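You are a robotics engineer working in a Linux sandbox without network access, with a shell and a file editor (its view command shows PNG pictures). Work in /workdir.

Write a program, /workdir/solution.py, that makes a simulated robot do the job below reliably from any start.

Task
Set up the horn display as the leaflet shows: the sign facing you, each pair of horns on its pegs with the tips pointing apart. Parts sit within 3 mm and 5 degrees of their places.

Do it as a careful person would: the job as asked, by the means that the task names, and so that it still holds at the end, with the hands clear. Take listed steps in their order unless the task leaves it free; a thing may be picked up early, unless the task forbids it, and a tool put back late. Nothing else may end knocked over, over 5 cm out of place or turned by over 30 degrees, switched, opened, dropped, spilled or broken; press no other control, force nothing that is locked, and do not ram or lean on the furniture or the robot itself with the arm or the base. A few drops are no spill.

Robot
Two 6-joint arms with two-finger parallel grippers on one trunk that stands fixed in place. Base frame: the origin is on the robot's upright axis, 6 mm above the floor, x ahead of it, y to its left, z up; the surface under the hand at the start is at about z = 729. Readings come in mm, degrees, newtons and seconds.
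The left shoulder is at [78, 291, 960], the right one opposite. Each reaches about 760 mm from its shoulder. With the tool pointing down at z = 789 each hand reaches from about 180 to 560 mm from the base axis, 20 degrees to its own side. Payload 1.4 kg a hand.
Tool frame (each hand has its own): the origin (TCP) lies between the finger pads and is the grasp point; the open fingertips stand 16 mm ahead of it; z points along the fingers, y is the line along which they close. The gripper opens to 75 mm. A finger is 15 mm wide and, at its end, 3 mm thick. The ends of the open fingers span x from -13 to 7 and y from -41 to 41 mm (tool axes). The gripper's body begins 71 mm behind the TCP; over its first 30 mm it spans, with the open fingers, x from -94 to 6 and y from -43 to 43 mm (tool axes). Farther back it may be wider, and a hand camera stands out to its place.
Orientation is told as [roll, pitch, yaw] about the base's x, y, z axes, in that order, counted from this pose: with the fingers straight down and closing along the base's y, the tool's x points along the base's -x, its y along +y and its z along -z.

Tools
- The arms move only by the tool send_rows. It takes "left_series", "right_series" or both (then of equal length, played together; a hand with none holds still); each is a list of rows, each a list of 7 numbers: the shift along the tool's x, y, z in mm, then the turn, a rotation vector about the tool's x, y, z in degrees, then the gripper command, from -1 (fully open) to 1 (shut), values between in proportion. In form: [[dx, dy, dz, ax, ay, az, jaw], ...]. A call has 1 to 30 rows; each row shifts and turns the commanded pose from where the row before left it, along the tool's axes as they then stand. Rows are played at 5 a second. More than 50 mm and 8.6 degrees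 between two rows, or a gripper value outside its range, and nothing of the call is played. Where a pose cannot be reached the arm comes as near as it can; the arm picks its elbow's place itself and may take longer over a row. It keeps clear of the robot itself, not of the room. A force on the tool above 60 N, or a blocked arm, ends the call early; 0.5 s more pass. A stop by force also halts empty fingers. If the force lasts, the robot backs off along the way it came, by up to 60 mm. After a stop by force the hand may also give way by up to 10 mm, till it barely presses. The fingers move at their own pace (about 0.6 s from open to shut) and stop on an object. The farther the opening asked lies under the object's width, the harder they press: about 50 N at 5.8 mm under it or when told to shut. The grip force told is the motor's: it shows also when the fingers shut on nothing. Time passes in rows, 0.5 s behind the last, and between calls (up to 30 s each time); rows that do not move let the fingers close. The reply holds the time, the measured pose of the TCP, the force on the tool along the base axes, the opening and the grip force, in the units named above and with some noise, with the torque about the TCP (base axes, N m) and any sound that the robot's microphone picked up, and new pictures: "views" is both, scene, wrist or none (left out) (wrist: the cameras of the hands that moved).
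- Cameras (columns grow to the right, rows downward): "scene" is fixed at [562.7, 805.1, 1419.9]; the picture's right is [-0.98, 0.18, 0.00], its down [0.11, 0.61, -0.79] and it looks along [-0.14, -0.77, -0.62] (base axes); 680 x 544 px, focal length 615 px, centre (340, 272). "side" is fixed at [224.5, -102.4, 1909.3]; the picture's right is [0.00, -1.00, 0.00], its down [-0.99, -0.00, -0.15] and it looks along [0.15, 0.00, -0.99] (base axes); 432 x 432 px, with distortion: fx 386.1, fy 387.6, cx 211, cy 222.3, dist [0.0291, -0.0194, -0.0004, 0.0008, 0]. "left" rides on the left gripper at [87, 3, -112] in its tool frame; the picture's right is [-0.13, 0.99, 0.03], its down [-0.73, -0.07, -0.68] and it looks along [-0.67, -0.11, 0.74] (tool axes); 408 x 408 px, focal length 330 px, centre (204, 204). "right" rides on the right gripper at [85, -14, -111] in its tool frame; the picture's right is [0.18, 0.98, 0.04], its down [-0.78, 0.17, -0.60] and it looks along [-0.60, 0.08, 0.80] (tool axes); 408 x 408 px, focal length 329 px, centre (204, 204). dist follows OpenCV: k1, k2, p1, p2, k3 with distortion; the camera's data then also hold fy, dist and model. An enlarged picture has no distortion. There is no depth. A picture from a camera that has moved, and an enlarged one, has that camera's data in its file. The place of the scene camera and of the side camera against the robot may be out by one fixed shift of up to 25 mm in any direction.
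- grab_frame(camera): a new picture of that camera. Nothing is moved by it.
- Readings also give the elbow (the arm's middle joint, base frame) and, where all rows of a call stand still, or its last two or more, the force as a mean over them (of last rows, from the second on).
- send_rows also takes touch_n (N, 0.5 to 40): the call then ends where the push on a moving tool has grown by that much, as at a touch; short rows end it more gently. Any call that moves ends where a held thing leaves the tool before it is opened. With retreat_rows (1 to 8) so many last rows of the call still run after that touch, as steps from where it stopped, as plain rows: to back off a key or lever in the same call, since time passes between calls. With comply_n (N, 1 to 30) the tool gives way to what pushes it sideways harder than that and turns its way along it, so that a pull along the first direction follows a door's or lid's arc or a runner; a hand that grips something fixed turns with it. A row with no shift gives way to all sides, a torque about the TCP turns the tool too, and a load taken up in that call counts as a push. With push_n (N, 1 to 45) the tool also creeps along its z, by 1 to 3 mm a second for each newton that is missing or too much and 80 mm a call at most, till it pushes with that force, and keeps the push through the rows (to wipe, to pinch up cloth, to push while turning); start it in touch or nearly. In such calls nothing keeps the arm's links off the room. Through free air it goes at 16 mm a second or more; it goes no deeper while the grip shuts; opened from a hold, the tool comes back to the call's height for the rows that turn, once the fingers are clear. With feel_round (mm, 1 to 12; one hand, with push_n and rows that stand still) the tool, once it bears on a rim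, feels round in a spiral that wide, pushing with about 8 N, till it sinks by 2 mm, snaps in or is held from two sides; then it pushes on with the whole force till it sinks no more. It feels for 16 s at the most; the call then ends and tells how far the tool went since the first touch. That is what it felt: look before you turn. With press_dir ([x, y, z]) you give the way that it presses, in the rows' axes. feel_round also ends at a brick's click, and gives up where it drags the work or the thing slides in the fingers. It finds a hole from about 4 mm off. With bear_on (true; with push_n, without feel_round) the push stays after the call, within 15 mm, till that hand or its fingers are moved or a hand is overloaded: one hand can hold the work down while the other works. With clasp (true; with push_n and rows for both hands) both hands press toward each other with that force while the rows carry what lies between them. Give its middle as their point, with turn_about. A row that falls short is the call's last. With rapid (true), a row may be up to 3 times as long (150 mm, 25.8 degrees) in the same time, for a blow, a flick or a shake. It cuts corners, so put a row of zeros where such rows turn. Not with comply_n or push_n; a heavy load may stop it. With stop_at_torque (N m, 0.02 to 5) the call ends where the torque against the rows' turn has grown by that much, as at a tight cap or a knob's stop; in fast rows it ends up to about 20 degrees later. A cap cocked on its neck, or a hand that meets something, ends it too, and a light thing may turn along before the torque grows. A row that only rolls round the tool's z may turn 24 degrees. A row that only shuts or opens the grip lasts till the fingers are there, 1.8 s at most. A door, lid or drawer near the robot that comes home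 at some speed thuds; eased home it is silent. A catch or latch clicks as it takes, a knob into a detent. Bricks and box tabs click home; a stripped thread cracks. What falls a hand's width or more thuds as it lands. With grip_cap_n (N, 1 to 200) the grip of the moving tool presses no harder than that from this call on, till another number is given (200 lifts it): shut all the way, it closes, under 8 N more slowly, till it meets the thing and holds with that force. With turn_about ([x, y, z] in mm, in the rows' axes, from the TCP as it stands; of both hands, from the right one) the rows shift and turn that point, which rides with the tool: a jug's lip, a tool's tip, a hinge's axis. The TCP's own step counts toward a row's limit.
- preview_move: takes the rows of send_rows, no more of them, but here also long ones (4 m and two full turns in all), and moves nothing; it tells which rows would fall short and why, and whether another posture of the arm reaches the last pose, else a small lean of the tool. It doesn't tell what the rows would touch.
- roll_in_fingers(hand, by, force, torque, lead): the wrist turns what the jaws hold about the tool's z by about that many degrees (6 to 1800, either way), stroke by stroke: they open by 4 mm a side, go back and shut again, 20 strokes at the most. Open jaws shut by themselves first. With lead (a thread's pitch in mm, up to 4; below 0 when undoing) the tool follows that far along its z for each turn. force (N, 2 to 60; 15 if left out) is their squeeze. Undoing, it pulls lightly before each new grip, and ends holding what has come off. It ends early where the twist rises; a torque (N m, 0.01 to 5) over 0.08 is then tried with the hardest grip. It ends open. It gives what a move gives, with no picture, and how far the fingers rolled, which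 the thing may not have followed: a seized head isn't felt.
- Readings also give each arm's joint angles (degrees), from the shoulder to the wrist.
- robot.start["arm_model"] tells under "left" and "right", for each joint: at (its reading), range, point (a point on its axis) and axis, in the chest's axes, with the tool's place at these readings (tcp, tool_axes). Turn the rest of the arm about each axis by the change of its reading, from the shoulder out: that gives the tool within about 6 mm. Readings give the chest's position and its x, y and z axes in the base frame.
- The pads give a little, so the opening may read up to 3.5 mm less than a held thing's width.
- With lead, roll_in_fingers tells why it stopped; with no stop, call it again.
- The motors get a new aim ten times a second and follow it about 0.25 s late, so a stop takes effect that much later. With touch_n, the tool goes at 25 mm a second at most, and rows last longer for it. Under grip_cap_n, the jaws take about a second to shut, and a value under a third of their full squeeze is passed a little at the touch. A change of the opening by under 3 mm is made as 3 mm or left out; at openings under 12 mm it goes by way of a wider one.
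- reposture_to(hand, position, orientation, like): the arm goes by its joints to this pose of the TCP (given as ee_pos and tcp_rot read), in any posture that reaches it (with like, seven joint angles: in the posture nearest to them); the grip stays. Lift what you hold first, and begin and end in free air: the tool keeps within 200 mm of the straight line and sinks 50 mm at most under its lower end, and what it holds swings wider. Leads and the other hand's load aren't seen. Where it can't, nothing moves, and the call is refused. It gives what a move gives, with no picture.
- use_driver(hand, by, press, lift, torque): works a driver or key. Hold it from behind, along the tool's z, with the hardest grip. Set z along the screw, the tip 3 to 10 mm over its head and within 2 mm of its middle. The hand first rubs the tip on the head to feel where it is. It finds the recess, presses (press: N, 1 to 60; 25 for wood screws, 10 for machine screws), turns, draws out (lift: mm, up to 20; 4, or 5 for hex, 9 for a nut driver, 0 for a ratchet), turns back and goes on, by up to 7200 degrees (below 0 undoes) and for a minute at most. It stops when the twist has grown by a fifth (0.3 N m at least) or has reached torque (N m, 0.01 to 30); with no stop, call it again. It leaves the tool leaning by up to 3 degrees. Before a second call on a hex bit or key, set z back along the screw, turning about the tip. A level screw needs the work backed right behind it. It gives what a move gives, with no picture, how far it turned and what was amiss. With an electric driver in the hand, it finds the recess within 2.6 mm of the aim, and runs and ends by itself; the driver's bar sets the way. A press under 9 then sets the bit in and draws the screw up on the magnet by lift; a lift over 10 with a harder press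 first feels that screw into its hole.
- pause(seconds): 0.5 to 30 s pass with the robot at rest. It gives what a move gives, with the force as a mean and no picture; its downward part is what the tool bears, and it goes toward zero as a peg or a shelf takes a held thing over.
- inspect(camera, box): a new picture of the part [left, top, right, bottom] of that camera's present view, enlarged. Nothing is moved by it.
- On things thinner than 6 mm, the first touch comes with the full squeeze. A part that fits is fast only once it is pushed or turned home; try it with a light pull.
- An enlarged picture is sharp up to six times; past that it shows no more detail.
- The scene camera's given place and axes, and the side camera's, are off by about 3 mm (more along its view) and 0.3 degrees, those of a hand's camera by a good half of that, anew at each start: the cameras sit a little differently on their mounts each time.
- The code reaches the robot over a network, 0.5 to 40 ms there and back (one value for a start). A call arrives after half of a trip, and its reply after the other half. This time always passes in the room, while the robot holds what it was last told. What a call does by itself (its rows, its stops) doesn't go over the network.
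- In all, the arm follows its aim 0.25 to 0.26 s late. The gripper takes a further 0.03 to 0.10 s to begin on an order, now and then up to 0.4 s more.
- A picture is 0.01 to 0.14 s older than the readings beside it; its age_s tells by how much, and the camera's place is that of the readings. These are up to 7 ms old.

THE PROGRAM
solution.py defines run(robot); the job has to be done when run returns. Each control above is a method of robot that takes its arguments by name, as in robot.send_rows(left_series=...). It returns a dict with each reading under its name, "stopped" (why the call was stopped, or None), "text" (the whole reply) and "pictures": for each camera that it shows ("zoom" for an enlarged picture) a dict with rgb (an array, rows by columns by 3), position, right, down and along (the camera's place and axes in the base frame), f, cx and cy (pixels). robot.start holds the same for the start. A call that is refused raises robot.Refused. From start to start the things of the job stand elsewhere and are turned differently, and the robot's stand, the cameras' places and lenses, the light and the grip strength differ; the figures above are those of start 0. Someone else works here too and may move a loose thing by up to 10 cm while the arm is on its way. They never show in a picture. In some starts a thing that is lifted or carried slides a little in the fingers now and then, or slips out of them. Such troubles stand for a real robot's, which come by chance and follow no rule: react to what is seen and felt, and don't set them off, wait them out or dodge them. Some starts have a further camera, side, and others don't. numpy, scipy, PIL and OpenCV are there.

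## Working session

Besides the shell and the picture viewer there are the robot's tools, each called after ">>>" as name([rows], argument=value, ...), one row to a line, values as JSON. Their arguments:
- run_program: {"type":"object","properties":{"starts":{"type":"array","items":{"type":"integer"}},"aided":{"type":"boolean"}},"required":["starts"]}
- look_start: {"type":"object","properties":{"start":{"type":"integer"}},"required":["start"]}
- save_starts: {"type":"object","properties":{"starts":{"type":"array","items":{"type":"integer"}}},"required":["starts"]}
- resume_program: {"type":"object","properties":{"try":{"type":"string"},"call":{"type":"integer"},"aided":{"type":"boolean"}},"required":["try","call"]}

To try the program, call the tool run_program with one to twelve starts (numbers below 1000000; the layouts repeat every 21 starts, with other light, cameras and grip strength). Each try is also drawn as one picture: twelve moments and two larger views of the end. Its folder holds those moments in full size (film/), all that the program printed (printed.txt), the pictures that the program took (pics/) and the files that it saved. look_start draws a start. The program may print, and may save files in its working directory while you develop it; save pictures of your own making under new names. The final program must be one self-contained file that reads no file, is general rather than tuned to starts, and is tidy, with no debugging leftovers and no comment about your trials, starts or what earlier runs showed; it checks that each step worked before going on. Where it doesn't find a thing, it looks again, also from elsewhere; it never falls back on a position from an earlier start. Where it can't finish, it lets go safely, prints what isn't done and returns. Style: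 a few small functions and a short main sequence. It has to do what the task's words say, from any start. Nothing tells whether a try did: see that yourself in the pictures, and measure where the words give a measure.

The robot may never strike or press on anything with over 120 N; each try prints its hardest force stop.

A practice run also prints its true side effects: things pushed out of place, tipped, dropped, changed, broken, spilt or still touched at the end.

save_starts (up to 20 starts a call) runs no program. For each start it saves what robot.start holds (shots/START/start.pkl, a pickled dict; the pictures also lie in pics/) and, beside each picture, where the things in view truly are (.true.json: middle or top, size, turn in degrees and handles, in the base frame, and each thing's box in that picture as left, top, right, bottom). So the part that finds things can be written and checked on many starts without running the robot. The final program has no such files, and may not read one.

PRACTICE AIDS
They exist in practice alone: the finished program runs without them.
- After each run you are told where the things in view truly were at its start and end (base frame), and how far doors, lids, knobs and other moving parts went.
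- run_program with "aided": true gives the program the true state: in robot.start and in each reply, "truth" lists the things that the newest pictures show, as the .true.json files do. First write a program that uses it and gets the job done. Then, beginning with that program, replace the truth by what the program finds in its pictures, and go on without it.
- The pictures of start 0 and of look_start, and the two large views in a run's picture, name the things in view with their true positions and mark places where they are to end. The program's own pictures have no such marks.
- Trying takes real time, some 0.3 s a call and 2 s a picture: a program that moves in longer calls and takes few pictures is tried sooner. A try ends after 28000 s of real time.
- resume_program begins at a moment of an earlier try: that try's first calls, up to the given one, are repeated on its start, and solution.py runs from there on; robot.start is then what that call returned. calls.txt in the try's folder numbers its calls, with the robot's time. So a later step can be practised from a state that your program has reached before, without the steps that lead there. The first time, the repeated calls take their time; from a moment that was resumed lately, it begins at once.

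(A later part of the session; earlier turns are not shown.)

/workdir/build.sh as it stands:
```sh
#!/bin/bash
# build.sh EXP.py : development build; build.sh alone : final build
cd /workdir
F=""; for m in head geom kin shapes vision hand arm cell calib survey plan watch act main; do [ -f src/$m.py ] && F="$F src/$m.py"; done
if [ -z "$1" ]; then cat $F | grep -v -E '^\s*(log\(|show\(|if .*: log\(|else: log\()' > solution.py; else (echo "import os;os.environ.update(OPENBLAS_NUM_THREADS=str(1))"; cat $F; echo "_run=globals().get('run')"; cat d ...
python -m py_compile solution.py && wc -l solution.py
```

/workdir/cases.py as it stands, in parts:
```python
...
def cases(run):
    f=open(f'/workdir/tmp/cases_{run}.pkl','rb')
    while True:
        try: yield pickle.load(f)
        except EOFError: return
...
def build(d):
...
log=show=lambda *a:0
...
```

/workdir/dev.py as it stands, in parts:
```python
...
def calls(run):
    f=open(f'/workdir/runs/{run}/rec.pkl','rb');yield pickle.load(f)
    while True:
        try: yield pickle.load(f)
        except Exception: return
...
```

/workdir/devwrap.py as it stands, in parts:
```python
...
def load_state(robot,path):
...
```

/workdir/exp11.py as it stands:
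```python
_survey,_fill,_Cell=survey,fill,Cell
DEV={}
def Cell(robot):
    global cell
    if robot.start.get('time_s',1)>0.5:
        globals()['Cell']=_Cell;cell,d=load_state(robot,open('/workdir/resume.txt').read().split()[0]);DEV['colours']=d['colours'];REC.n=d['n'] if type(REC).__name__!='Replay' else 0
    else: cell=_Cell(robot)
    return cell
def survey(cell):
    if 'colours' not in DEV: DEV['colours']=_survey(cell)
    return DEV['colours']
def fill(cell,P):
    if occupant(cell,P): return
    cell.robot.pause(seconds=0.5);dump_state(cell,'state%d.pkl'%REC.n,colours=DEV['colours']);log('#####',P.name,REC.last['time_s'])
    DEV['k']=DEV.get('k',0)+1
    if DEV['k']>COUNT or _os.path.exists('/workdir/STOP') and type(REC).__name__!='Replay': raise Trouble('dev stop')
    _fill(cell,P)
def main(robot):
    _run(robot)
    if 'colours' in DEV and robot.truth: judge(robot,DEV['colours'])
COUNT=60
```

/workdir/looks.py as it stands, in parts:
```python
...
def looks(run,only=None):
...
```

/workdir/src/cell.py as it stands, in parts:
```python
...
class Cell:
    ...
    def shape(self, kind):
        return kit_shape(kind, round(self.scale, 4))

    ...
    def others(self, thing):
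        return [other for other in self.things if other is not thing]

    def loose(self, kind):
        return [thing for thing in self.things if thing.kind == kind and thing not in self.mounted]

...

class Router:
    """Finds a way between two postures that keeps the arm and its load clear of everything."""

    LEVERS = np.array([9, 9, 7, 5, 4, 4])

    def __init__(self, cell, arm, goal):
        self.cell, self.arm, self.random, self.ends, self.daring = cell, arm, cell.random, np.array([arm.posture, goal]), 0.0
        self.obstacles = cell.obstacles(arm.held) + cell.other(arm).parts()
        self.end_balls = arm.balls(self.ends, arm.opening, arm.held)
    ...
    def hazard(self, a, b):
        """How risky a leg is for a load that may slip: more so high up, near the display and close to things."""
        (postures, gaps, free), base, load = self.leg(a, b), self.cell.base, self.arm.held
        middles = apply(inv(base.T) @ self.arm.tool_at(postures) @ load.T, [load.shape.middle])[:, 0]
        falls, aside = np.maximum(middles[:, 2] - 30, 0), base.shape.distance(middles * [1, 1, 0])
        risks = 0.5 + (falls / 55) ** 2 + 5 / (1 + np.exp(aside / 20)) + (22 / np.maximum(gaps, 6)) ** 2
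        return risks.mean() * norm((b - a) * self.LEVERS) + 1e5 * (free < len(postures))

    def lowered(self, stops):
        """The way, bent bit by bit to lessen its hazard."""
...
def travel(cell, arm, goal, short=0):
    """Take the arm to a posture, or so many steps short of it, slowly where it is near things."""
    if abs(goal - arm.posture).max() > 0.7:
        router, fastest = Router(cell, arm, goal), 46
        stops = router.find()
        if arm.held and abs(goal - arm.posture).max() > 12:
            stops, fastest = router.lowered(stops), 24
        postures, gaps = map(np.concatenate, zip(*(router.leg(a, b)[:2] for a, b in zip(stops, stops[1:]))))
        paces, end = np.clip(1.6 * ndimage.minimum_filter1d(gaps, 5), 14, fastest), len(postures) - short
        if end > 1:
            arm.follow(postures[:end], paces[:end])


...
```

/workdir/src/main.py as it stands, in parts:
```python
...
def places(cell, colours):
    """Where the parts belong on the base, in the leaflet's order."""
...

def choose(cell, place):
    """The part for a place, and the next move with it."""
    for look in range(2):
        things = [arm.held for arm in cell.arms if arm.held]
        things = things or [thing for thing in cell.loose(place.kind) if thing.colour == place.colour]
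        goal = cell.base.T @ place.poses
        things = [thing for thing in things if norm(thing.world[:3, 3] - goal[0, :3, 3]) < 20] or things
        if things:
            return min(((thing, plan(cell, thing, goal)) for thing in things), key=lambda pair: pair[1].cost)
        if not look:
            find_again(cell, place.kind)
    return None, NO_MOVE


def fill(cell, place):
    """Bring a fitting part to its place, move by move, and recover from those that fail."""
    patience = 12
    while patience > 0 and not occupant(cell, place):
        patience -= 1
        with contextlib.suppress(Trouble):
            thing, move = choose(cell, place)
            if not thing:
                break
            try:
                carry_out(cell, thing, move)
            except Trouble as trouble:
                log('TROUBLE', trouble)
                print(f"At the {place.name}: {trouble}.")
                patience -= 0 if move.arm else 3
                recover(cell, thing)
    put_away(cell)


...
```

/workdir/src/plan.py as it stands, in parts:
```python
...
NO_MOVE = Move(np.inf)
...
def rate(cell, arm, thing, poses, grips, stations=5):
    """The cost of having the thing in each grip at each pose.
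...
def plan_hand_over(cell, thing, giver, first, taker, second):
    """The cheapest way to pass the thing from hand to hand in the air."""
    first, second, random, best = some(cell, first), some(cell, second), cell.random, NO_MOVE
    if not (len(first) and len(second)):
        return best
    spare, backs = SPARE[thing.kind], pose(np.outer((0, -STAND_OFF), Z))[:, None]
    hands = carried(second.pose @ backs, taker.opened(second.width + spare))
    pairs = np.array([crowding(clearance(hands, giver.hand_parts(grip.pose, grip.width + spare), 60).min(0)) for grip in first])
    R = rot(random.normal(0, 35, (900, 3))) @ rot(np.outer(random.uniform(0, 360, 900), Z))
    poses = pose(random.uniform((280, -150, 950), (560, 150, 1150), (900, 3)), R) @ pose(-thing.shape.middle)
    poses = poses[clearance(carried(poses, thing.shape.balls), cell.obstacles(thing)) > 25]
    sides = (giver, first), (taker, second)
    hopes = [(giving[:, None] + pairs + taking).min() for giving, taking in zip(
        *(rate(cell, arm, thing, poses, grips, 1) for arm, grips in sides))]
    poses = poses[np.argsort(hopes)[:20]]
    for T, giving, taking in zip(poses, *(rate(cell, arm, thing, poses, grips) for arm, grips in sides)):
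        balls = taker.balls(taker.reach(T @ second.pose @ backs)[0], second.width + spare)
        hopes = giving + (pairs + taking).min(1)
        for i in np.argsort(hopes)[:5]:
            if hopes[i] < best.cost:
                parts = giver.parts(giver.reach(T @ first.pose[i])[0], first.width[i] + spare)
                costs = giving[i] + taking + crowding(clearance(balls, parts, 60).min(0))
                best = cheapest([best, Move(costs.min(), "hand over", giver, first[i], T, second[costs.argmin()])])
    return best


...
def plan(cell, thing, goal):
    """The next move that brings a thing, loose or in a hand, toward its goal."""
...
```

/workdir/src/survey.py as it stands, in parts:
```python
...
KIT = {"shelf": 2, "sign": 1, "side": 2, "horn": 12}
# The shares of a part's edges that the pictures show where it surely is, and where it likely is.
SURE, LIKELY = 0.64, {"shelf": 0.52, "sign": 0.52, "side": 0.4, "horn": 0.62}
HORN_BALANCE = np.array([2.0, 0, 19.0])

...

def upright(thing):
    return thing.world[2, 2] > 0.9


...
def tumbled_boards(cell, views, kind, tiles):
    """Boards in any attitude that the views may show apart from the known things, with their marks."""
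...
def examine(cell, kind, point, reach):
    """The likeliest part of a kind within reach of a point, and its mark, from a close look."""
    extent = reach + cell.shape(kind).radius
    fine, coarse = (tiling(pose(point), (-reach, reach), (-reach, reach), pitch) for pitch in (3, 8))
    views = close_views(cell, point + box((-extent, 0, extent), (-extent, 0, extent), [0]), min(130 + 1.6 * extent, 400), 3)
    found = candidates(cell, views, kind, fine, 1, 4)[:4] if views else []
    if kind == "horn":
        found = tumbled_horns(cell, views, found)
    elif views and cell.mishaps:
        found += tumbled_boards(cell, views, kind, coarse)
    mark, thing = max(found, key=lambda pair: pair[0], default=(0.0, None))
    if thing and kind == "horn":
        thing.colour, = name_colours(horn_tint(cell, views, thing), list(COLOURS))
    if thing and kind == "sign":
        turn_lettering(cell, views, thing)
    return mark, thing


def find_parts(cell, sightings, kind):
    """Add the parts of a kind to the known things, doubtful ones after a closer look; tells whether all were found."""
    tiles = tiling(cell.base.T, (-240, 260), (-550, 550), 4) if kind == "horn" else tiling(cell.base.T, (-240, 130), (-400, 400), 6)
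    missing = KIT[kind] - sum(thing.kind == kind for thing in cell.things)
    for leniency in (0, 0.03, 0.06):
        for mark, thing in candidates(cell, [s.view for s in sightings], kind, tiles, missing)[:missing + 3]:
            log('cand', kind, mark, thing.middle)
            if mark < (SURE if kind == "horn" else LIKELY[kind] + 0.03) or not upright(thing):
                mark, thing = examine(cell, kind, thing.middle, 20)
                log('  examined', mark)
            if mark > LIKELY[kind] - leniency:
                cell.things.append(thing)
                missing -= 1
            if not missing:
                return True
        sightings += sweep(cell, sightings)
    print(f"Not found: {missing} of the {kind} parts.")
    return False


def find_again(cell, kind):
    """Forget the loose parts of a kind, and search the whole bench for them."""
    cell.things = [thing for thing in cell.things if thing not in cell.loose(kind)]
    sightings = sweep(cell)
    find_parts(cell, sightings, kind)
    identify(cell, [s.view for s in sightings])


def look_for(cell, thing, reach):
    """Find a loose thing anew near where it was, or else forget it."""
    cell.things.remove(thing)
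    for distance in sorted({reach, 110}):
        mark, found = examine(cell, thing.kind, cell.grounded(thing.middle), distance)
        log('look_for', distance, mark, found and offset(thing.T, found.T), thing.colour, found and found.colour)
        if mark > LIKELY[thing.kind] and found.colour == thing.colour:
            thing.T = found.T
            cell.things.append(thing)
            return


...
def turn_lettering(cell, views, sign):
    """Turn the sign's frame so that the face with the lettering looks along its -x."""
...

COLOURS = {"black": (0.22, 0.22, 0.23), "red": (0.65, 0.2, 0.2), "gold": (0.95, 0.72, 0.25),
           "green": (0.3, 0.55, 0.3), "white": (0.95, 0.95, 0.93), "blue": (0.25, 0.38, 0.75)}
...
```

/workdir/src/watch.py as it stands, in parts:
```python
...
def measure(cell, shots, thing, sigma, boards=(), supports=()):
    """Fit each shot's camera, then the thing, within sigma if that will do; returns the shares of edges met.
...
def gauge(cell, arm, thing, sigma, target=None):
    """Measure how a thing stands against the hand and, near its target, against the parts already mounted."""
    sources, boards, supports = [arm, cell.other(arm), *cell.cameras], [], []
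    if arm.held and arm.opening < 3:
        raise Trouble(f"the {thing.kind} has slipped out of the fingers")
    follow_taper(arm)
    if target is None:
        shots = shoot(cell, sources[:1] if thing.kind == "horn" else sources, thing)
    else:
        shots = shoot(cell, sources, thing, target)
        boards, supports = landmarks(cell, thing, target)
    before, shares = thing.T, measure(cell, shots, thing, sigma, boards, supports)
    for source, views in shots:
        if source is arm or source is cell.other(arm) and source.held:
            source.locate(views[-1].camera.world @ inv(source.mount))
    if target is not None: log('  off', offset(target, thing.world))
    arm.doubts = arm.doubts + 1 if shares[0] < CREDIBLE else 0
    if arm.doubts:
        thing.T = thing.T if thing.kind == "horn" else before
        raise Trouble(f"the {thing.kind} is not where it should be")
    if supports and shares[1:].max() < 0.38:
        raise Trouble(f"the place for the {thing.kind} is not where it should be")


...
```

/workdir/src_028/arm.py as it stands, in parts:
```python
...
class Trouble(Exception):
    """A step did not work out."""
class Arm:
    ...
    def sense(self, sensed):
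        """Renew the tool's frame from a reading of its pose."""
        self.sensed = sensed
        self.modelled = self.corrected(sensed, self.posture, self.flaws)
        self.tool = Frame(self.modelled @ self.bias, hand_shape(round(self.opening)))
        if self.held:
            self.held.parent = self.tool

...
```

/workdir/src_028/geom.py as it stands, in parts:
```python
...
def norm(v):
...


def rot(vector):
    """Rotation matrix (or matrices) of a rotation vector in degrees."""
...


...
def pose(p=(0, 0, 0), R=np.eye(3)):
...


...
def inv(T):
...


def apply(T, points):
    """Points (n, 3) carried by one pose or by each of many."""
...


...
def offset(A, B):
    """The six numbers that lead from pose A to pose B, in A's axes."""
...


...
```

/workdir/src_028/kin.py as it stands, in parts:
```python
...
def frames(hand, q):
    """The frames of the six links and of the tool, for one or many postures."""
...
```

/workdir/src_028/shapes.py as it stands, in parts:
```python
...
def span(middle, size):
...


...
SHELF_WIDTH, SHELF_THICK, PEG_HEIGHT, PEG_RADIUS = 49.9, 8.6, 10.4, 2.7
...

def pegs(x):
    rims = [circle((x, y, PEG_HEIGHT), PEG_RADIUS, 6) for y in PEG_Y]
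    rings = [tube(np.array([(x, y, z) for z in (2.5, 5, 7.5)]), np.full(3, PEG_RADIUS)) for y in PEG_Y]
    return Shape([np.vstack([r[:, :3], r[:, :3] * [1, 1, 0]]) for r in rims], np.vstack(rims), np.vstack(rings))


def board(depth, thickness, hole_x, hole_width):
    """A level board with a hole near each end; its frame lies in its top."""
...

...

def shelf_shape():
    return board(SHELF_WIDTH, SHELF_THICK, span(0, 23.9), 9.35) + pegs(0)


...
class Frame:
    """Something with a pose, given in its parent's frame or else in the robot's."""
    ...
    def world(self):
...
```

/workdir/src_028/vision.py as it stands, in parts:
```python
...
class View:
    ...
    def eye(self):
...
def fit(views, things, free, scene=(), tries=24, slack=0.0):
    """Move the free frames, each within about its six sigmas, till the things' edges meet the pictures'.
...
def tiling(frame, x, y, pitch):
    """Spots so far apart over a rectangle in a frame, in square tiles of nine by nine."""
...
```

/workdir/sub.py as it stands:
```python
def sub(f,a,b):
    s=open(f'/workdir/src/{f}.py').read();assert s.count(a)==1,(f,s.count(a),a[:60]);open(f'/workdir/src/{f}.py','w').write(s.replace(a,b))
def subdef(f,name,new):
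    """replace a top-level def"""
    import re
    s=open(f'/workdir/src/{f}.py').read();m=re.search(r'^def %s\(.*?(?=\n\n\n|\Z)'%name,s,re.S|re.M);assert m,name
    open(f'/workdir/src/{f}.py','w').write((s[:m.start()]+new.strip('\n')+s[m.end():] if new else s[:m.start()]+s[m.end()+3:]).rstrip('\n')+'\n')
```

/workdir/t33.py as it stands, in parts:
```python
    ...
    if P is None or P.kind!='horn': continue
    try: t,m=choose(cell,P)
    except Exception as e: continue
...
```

```bash
cd /workdir && tail -12 cases.py; (python cases.py 030_start132 > tmp/o0.txt 2>&1 &); cat > tmp/a.py <<'E'
from sub import *
sub('survey','''COLOURS = {"black"''','''def turn_pegs(cell, views, shelf):
    """Turn the shelf's frame over if the views show its pegs on the other face; tells whether it did."""
    plank, over = Frame(shelf.world, cell.shape("plank")), pose(-SHELF_THICK * cell.scale * Z, rot(180 * Y))
    rows, evidence = [Frame(T, cell.shape("pegs"), plank) for T in (np.eye(4), over)], np.zeros(2)
    for view in views:
        plank.T = shelf.world
        shares, counts = fit([view], [*rows, plank], {plank: loose(1, 0.3)}, [plank, *cell.others(shelf)], 4)[:2].T
        evidence += counts * (shares - 0.42)
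        log('pegs', shares.round(2).tolist(), counts)
    if evidence[1] > evidence[0] + 2:
        shelf.T = shelf.T @ over
    return evidence[1] > evidence[0] + 2


COLOURS = {"black"''')
E
python - < tmp/a.py; grep -n "def kit_shape" -B2 -A5 src/shapes.py
```

```text
    for s,vs in d['shots']:
        s=c.arms[s] if isinstance(s,int) else s;L=[]
        for v in vs:
            p=dict(v,rgb=cv2.imdecode(v['png'],1))
            if s is None: L.append(View(p,Frame(ortho(v['T'])),[Frame(T,LIMBS[k[0]] if isinstance(k,list) else CAMERA_BODY if k=='cam' else hand_shape(k)) for T,k,_ in v['screens']]))
            else: b=c.blank_view(s);L.append(View(p,b.camera,b.screens))
        shots.append((s,L))
    return c,shots,thing,np.array(d['sigma']),[c.things[i] for i in d['boards']],[c.things[i] for i in d['supports']]
log=show=lambda *a:0
leaflet_shape=functools.lru_cache(None)(leaflet_shape)
if __name__=='__main__':
    for run in sys.argv[1:]: replay(run,patch="OUT='/workdir/tmp/cases_%s.pkl'"%run+PATCH,quiet=True)
225-
226-@functools.lru_cache(maxsize=16)
227:def kit_shape(kind, scale):
228-    makers = {"base": base_shape, "side": side_shape, "shelf": shelf_shape, "sign": sign_shape, "horn": horn_shape}
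229-    return makers[kind]().scaled(scale)
230-
231-
232-class Frame:
```

```bash
cd /workdir && cat > tmp/a.py <<'E'
from sub import *
sub('shapes','''def shelf_shape():
    return board(SHELF_WIDTH, SHELF_THICK, span(0, 23.9), 9.35) + pegs(0)
''','''def plank_shape():
    return board(SHELF_WIDTH, SHELF_THICK, span(0, 23.9), 9.35)


def shelf_shape():
    return plank_shape() + pegs()
''')
sub('shapes','def pegs(x):','def pegs(x=0.0):')
sub('shapes','''"sign": sign_shape, "horn": horn_shape}''','''"sign": sign_shape, "horn": horn_shape,
              "plank": plank_shape, "pegs": pegs}''')
E
python - < tmp/a.py; cat > tmp/b.py <<'E'
import sys;sys.argv=sys.argv[:1]
from looks import *
np.set_printoptions(precision=2,suppress=True,linewidth=160)
dev.log=lambda *a:print('   ',*a[1:],end='') if a[0]=='pegs' else 0
for run,n in (('030_start128',406),('030_start130',336),('030_start131',321),('030_start132',465),('030_start134',306),('029_start118',349),('030_start129',709)):
  for n,line,cell,views,point,tr in looks(run,[n]):
    kind='shelf';T=[x for x in tr if kind in x['name']]
    far=lambda t:min([norm(x['centre']-t.middle) for x in T] or [0])
    cell.things.remove(max(cell.loose(kind),key=far));cell.mishaps=[np.eye(4)]
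    x=max(T,key=lambda x:min(norm(x['centre']-t.middle) for t in cell.things))
    f=dev.tumbled_boards(cell,views,kind,tiling(pose(np.array(x['centre'])),(-20,20),(-20,20),8));m,t=max(f,key=lambda p:p[0])
    print(run,n,'mark %.2f err %.0f up %.2f truth tilt'%(m,far(t),t.T[2,2]),x['tilt']);dev.turn_pegs(cell,views,t);print(' ->',round(t.T[2,2],2))
E
python - < tmp/b.py
```

```text
030_start128 406 mark 0.79 err 9 up -0.99 truth tilt 7
    [0.0, 0.54] [ 0. 48.]    [0.0, 0.62] [ 0. 48.]    [0.0, 0.55] [ 0. 48.] -> 0.99
030_start130 336 mark 0.79 err 2 up -1.00 truth tilt 180
    [0.0, 0.04] [ 0. 48.]    [0.0, 0.1] [ 0. 48.]    [0.0, 0.07] [ 0. 36.] -> -1.0
030_start131 321 mark 0.80 err 13 up -1.00 truth tilt 0
    [0.0, 0.6] [ 0. 48.]    [0.0, 0.52] [ 0. 48.]    [0.0, 0.51] [ 0. 48.] -> 1.0
030_start132 465 mark 0.79 err 11 up -0.96 truth tilt 16
    [0.0, 0.61] [ 0. 36.]    [0.0, 0.68] [ 0. 36.]    [0.0, 0.69] [ 0. 48.] -> 0.96
030_start134 306 mark 0.45 err 6 up -0.99 truth tilt 27
    [0.0, 0.15] [ 0. 48.]    [0.0, 0.24] [ 0. 48.]    [0.0, 0.09] [ 0. 48.] -> -0.99
029_start118 349 mark 0.76 err 12 up -1.00 truth tilt 2
    [0.0, 0.62] [ 0. 48.]    [0.0, 0.37] [ 0. 48.]    [0.0, 0.4] [ 0. 36.] -> 1.0
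030_start129 709 mark 0.35 err 101 up -0.63 truth tilt 176
    [0.0, 0.09] [ 0. 46.]    [0.37, 0.33] [17. 17.]    [0.24, 0.44] [25. 11.] -> -0.63
```

```bash
cd /workdir && cat > tmp/a.py <<'E'
from sub import *
subdef('survey','turn_pegs','''
def turn_pegs(cell, views, shelf):
    """Turn the shelf's frame over if the views show that its pegs are on the other face; tells whether it did."""
    plank, over = Frame(shelf.world, cell.shape("plank")), pose(-SHELF_THICK * cell.scale * Z, rot(180 * Y))
    rows, evidence = [Frame(T, cell.shape("pegs"), plank) for T in (np.eye(4), over)], -6.0
    for view in views:
        plank.T = shelf.world
        shares, counts = fit([view], [plank, *rows], {plank: loose(1, 0.3)}, [plank, *cell.others(shelf)], 4).T
        evidence += (shares[0] > 0.55) * (counts * (shares - 0.3)) @ (0, -1, 1)
        log('pegs', shares.round(2).tolist(), counts)
    if evidence > 0:
        shelf.T = shelf.T @ over
    return evidence > 0
''')
sub('survey','''        turn_lettering(cell, views, thing)
    return mark, thing''','''        turn_lettering(cell, views, thing)
    if thing and kind == "shelf" and cell.mishaps:
        turn_pegs(cell, views, thing)
    return mark, thing''')
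sub('watch','''    if target is not None: log('  off', offset(target, thing.world))
''','''    if target is not None: log('  off', offset(target, thing.world))
    if thing.kind == "shelf" and cell.mishaps and turn_pegs(cell, [view for _, views in shots for view in views], thing):
        raise Trouble("the shelf is the other way up")
''')
E
python - < tmp/a.py; sleep 200; cat tmp/o0.txt | tail -2; cat > tmp/b.py <<'E'
import sys;sys.argv=sys.argv[:1]
from looks import *
np.set_printoptions(precision=2,suppress=True,linewidth=160)
L=[];dev.log=lambda *a:L.append(a[1:]) if a[0]=='pegs' else 0
try:
 for d in cases('030_start132'):
    if d['things'][d['thing']][1]!='shelf': continue
    c,shots,t,sig,b,s=build(d);sh=dev.measure(c,shots,t,sig,b,s);L.clear()
    r=dev.turn_pegs(c,[v for _,vs in shots for v in vs],t)
    print(d['n'],'%.2f'%sh[0],'%d'%sum((s[0]>.55)*(n*(np.array(s)-.3))@(0,-1,1) for s,n in L),end=' | ',flush=True)
except Exception as e: print(e)
E
python - < tmp/b.py
```

```text
344 0.83 -46 | 352 0.82 -42 | 366 0.79 -49 | 374 0.74 -43 | 382 0.74 -45 | 392 0.75 -48 | 403 0.76 -45 | 418 0.74 -49 | 425 0.79 -14 | 431 0.78 -12 | 442 0.79 -5 | 459 0.12 0 | 475 0.78 47 | 484 0.83 44 | 498 0.80 44 | 507 0.79 54 | 518 0.76 66 | 528 0.74 65 | 542 0.74 69 | 551 0.52 25 | 569 0.54 26 | 576 0.52 31 | 594 0.54 28 | 601 0.53 30 | 620 0.49 26 | 639 0.52 28 | 658 0.53 26 | 665 0.52 27 | 684 0.53 26 | 703 0.52 28 | 722 0.52 29 | 741 0.52 26 | 779 0.87 -31 | 788 0.85 -22 | 801 0.90 -18 | 819 0.20 0 | 
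```

```bash
cd /workdir && cat > tmp/a.py <<'E'
from sub import *
sub('cell','''            stops, fastest = router.lowered(stops), 24
''','''            stops, fastest = router.lowered(stops), 24 if arm.held.kind == "horn" else fastest
''')
sub('cell','''        """How risky a leg is for a load that may slip: more so high up, near the display and close to things."""''',
'''        """How much harm a load would do or come to if it fell on a leg: more so high up, near things and over the bench's edge."""''')
sub('cell','''        risks = 0.5 + (falls / 55) ** 2 + 5 / (1 + np.exp(aside / 20)) + (22 / np.maximum(gaps, 6)) ** 2
''','''        risks = 0.5 + (falls / 55) ** 2 + 5 / (1 + np.exp(aside / 20)) + (22 / np.maximum(gaps, 6)) ** 2 + 3 * overhang(middles)
''')
sub('cell','''class Router:''','''def overhang(points):
    """A cost for points, in the base's frame, that are near the bench's front edge or beyond it."""
    return np.clip((-165 - points[..., 0]) / 30, 0, 2.5)


class Router:''')
sub('plan','''    poses = poses[np.argsort(hopes)[:20]]
    for T, giving, taking in zip(poses, *(rate(cell, arm, thing, poses, grips) for arm, grips in sides)):
''','''    poses = poses[np.argsort(hopes + overhang(apply(inv(cell.base.T) @ poses, [thing.shape.middle])[:, 0]))[:20]]
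    for T, giving, taking in zip(poses, *(rate(cell, arm, thing, poses, grips) for arm, grips in sides)):
''')
sub('survey','''# The shares of a part's edges that the pictures show where it surely is, and where it likely is.
SURE, LIKELY = 0.64, {"shelf": 0.52, "sign": 0.52, "side": 0.4, "horn": 0.62}
''','''# The shares of a part's edges that the pictures show where it surely is, and where it likely stands or has fallen.
SURE, LIKELY, LIKELY_FALLEN = 0.64, {"shelf": 0.52, "sign": 0.52, "side": 0.4, "horn": 0.62}, 0.55
''')
sub('survey','''def upright(thing):''','''def likely(cell, kind):
    return max(LIKELY[kind], LIKELY_FALLEN if cell.mishaps else 0)


def upright(thing):''')
sub('survey','''else LIKELY[kind] + 0.03) or''','''else likely(cell, kind) + 0.03) or''')
sub('survey','''if mark > LIKELY[kind] - leniency:''','''if mark > likely(cell, kind) - leniency:''')
sub('survey','''        if mark > LIKELY[thing.kind] and''','''        if mark > likely(cell, thing.kind) and''')
sub('survey','''sorted({reach, 110}):''','''sorted({reach, 110, 110 if thing.kind == "horn" else 230}):''')
subdef('main','choose','''
def choose(cell, place, begun):
    """The part for a place and the next move with it; a board that has been begun with comes first."""
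    for look in range(2):
        things = [arm.held for arm in cell.arms if arm.held]
        things = things or [thing for thing in cell.loose(place.kind) if thing.colour == place.colour]
        goal = cell.base.T @ place.poses
        things = [thing for thing in things if norm(thing.world[:3, 3] - goal[0, :3, 3]) < 20] or things
        if things:
            return min(((thing, plan(cell, thing, goal)) for thing in things),
                       key=lambda pair: pair[1].cost - 30 * (pair[0] is begun and place.kind != "horn"))
        if not look:
            find_again(cell, place.kind)
    return None, NO_MOVE
''')
sub('main','''    patience = 12
''','''    thing, patience = None, 12
''')
sub('main','choose(cell, place)\n','choose(cell, place, thing)\n')
E
python - < tmp/a.py; sed -i 's/choose(cell,P)/choose(cell,P,None)/' t33.py; bash build.sh exp11.py; python t33.py 028_start105 2>&1 | tail -4; cat > tmp/b.py <<'E'
import sys;sys.argv=sys.argv[:1]
from looks import *
np.set_printoptions(precision=0,suppress=True,linewidth=160)
for run in ('030_start126','030_start127','030_start132','030_start130','029_start115','029_start124'):
    it=calls(run);st=next(it)
    class Rb: start=st
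    s=min(int(re.findall(r'state(\d+)',f)[0]) for f in glob.glob(f'/workdir/runs/{run}/state*.pkl'))
    cell,d=load_state(Rb,f'/workdir/runs/{run}/state{s}.pkl')
    for a in cell.arms: a.posture=a.rest;a.sense(frames(a.hand,a.rest)[-1])
    P=places(cell,d['colours'])[0];t,m=choose(cell,P,None);print(run,m.how,'%.1f'%m.cost,apply(inv(cell.base.T)@m.target,t.shape.middle))
E
python - < tmp/b.py
```

```text
2617 solution.py
start105 939 set down end z 60 | n32 haz1379 z mean 53 max 60 gap med 13 | n40 haz530 z mean 68 max 73 gap med 30 1.1s 5
start105 1108 set down end z 42 | n36 haz947 z mean 30 max 42 gap med 19 | n44 haz504 z mean 43 max 50 gap med 30 1.0s 5
start105 1296 mount end z 80 | n117 haz26423 z mean 235 max 380 gap med 30 | n131 haz5619 z mean 112 max 167 gap med 29 3.2s 14
start105 1394 set down end z 45 | n124 haz30035 z mean 242 max 380 gap med 30 | n139 haz6367 z mean 116 max 217 gap med 30 3.1s 14
030_start126 hand over 4.4 [-170.   42.  288.]
030_start127 hand over 4.5 [-71. -18. 320.]
030_start132 hand over 4.6 [-198.  117.  322.]
030_start130 hand over 4.9 [-112.   -7.  286.]
029_start115 hand over 4.2 [-85.  15. 212.]
029_start124 hand over 4.6 [-106.   22.  279.]
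```

```bash
cd /workdir && wc -l solution.py src/*.py && cat build.sh && cat exp11.py
```

```text
  2617 solution.py
   325 src/act.py
   180 src/arm.py
   153 src/calib.py
   210 src/cell.py
    67 src/geom.py
    58 src/hand.py
    12 src/head.py
    50 src/kin.py
   129 src/main.py
   292 src/plan.py
   259 src/shapes.py
   378 src/survey.py
   250 src/vision.py
   151 src/watch.py
  5131 total
#!/bin/bash
# build.sh EXP.py : development build; build.sh alone : final build
cd /workdir
F=""; for m in head geom kin shapes vision hand arm cell calib survey plan watch act main; do [ -f src/$m.py ] && F="$F src/$m.py"; done
if [ -z "$1" ]; then cat $F | grep -v -E '^\s*(log\(|show\(|if .*: log\(|else: log\()' > solution.py; else (echo "import os;os.environ.update(OPENBLAS_NUM_THREADS=str(1))"; cat $F; echo "_run=globals().get('run')"; cat devwrap.py "$@") > solution.py; fi
python -m py_compile solution.py && wc -l solution.py
_survey,_fill,_Cell=survey,fill,Cell
DEV={}
def Cell(robot):
    global cell
    if robot.start.get('time_s',1)>0.5:
        globals()['Cell']=_Cell;cell,d=load_state(robot,open('/workdir/resume.txt').read().split()[0]);DEV['colours']=d['colours'];REC.n=d['n'] if type(REC).__name__!='Replay' else 0
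    else: cell=_Cell(robot)
    return cell
def survey(cell):
    if 'colours' not in DEV: DEV['colours']=_survey(cell)
    return DEV['colours']
def fill(cell,P):
    if occupant(cell,P): return
    cell.robot.pause(seconds=0.5);dump_state(cell,'state%d.pkl'%REC.n,colours=DEV['colours']);log('#####',P.name,REC.last['time_s'])
    DEV['k']=DEV.get('k',0)+1
    if DEV['k']>COUNT or _os.path.exists('/workdir/STOP') and type(REC).__name__!='Replay': raise Trouble('dev stop')
    _fill(cell,P)
def main(robot):
    _run(robot)
    if 'colours' in DEV and robot.truth: judge(robot,DEV['colours'])
COUNT=60
```

```bash
cd /workdir && ls STOP 2>/dev/null; df -h . | tail -1; du -sh runs; for s in 136 137 138 139 140 141 142 143 144 145 146 147; do echo -n "$s:$((s%21)) "; done
```

```text
/dev/vda        252G   30G   52G  37% /
28G	runs
136:10 137:11 138:12 139:13 140:14 141:15 142:16 143:17 144:18 145:19 146:20 147:0 
```

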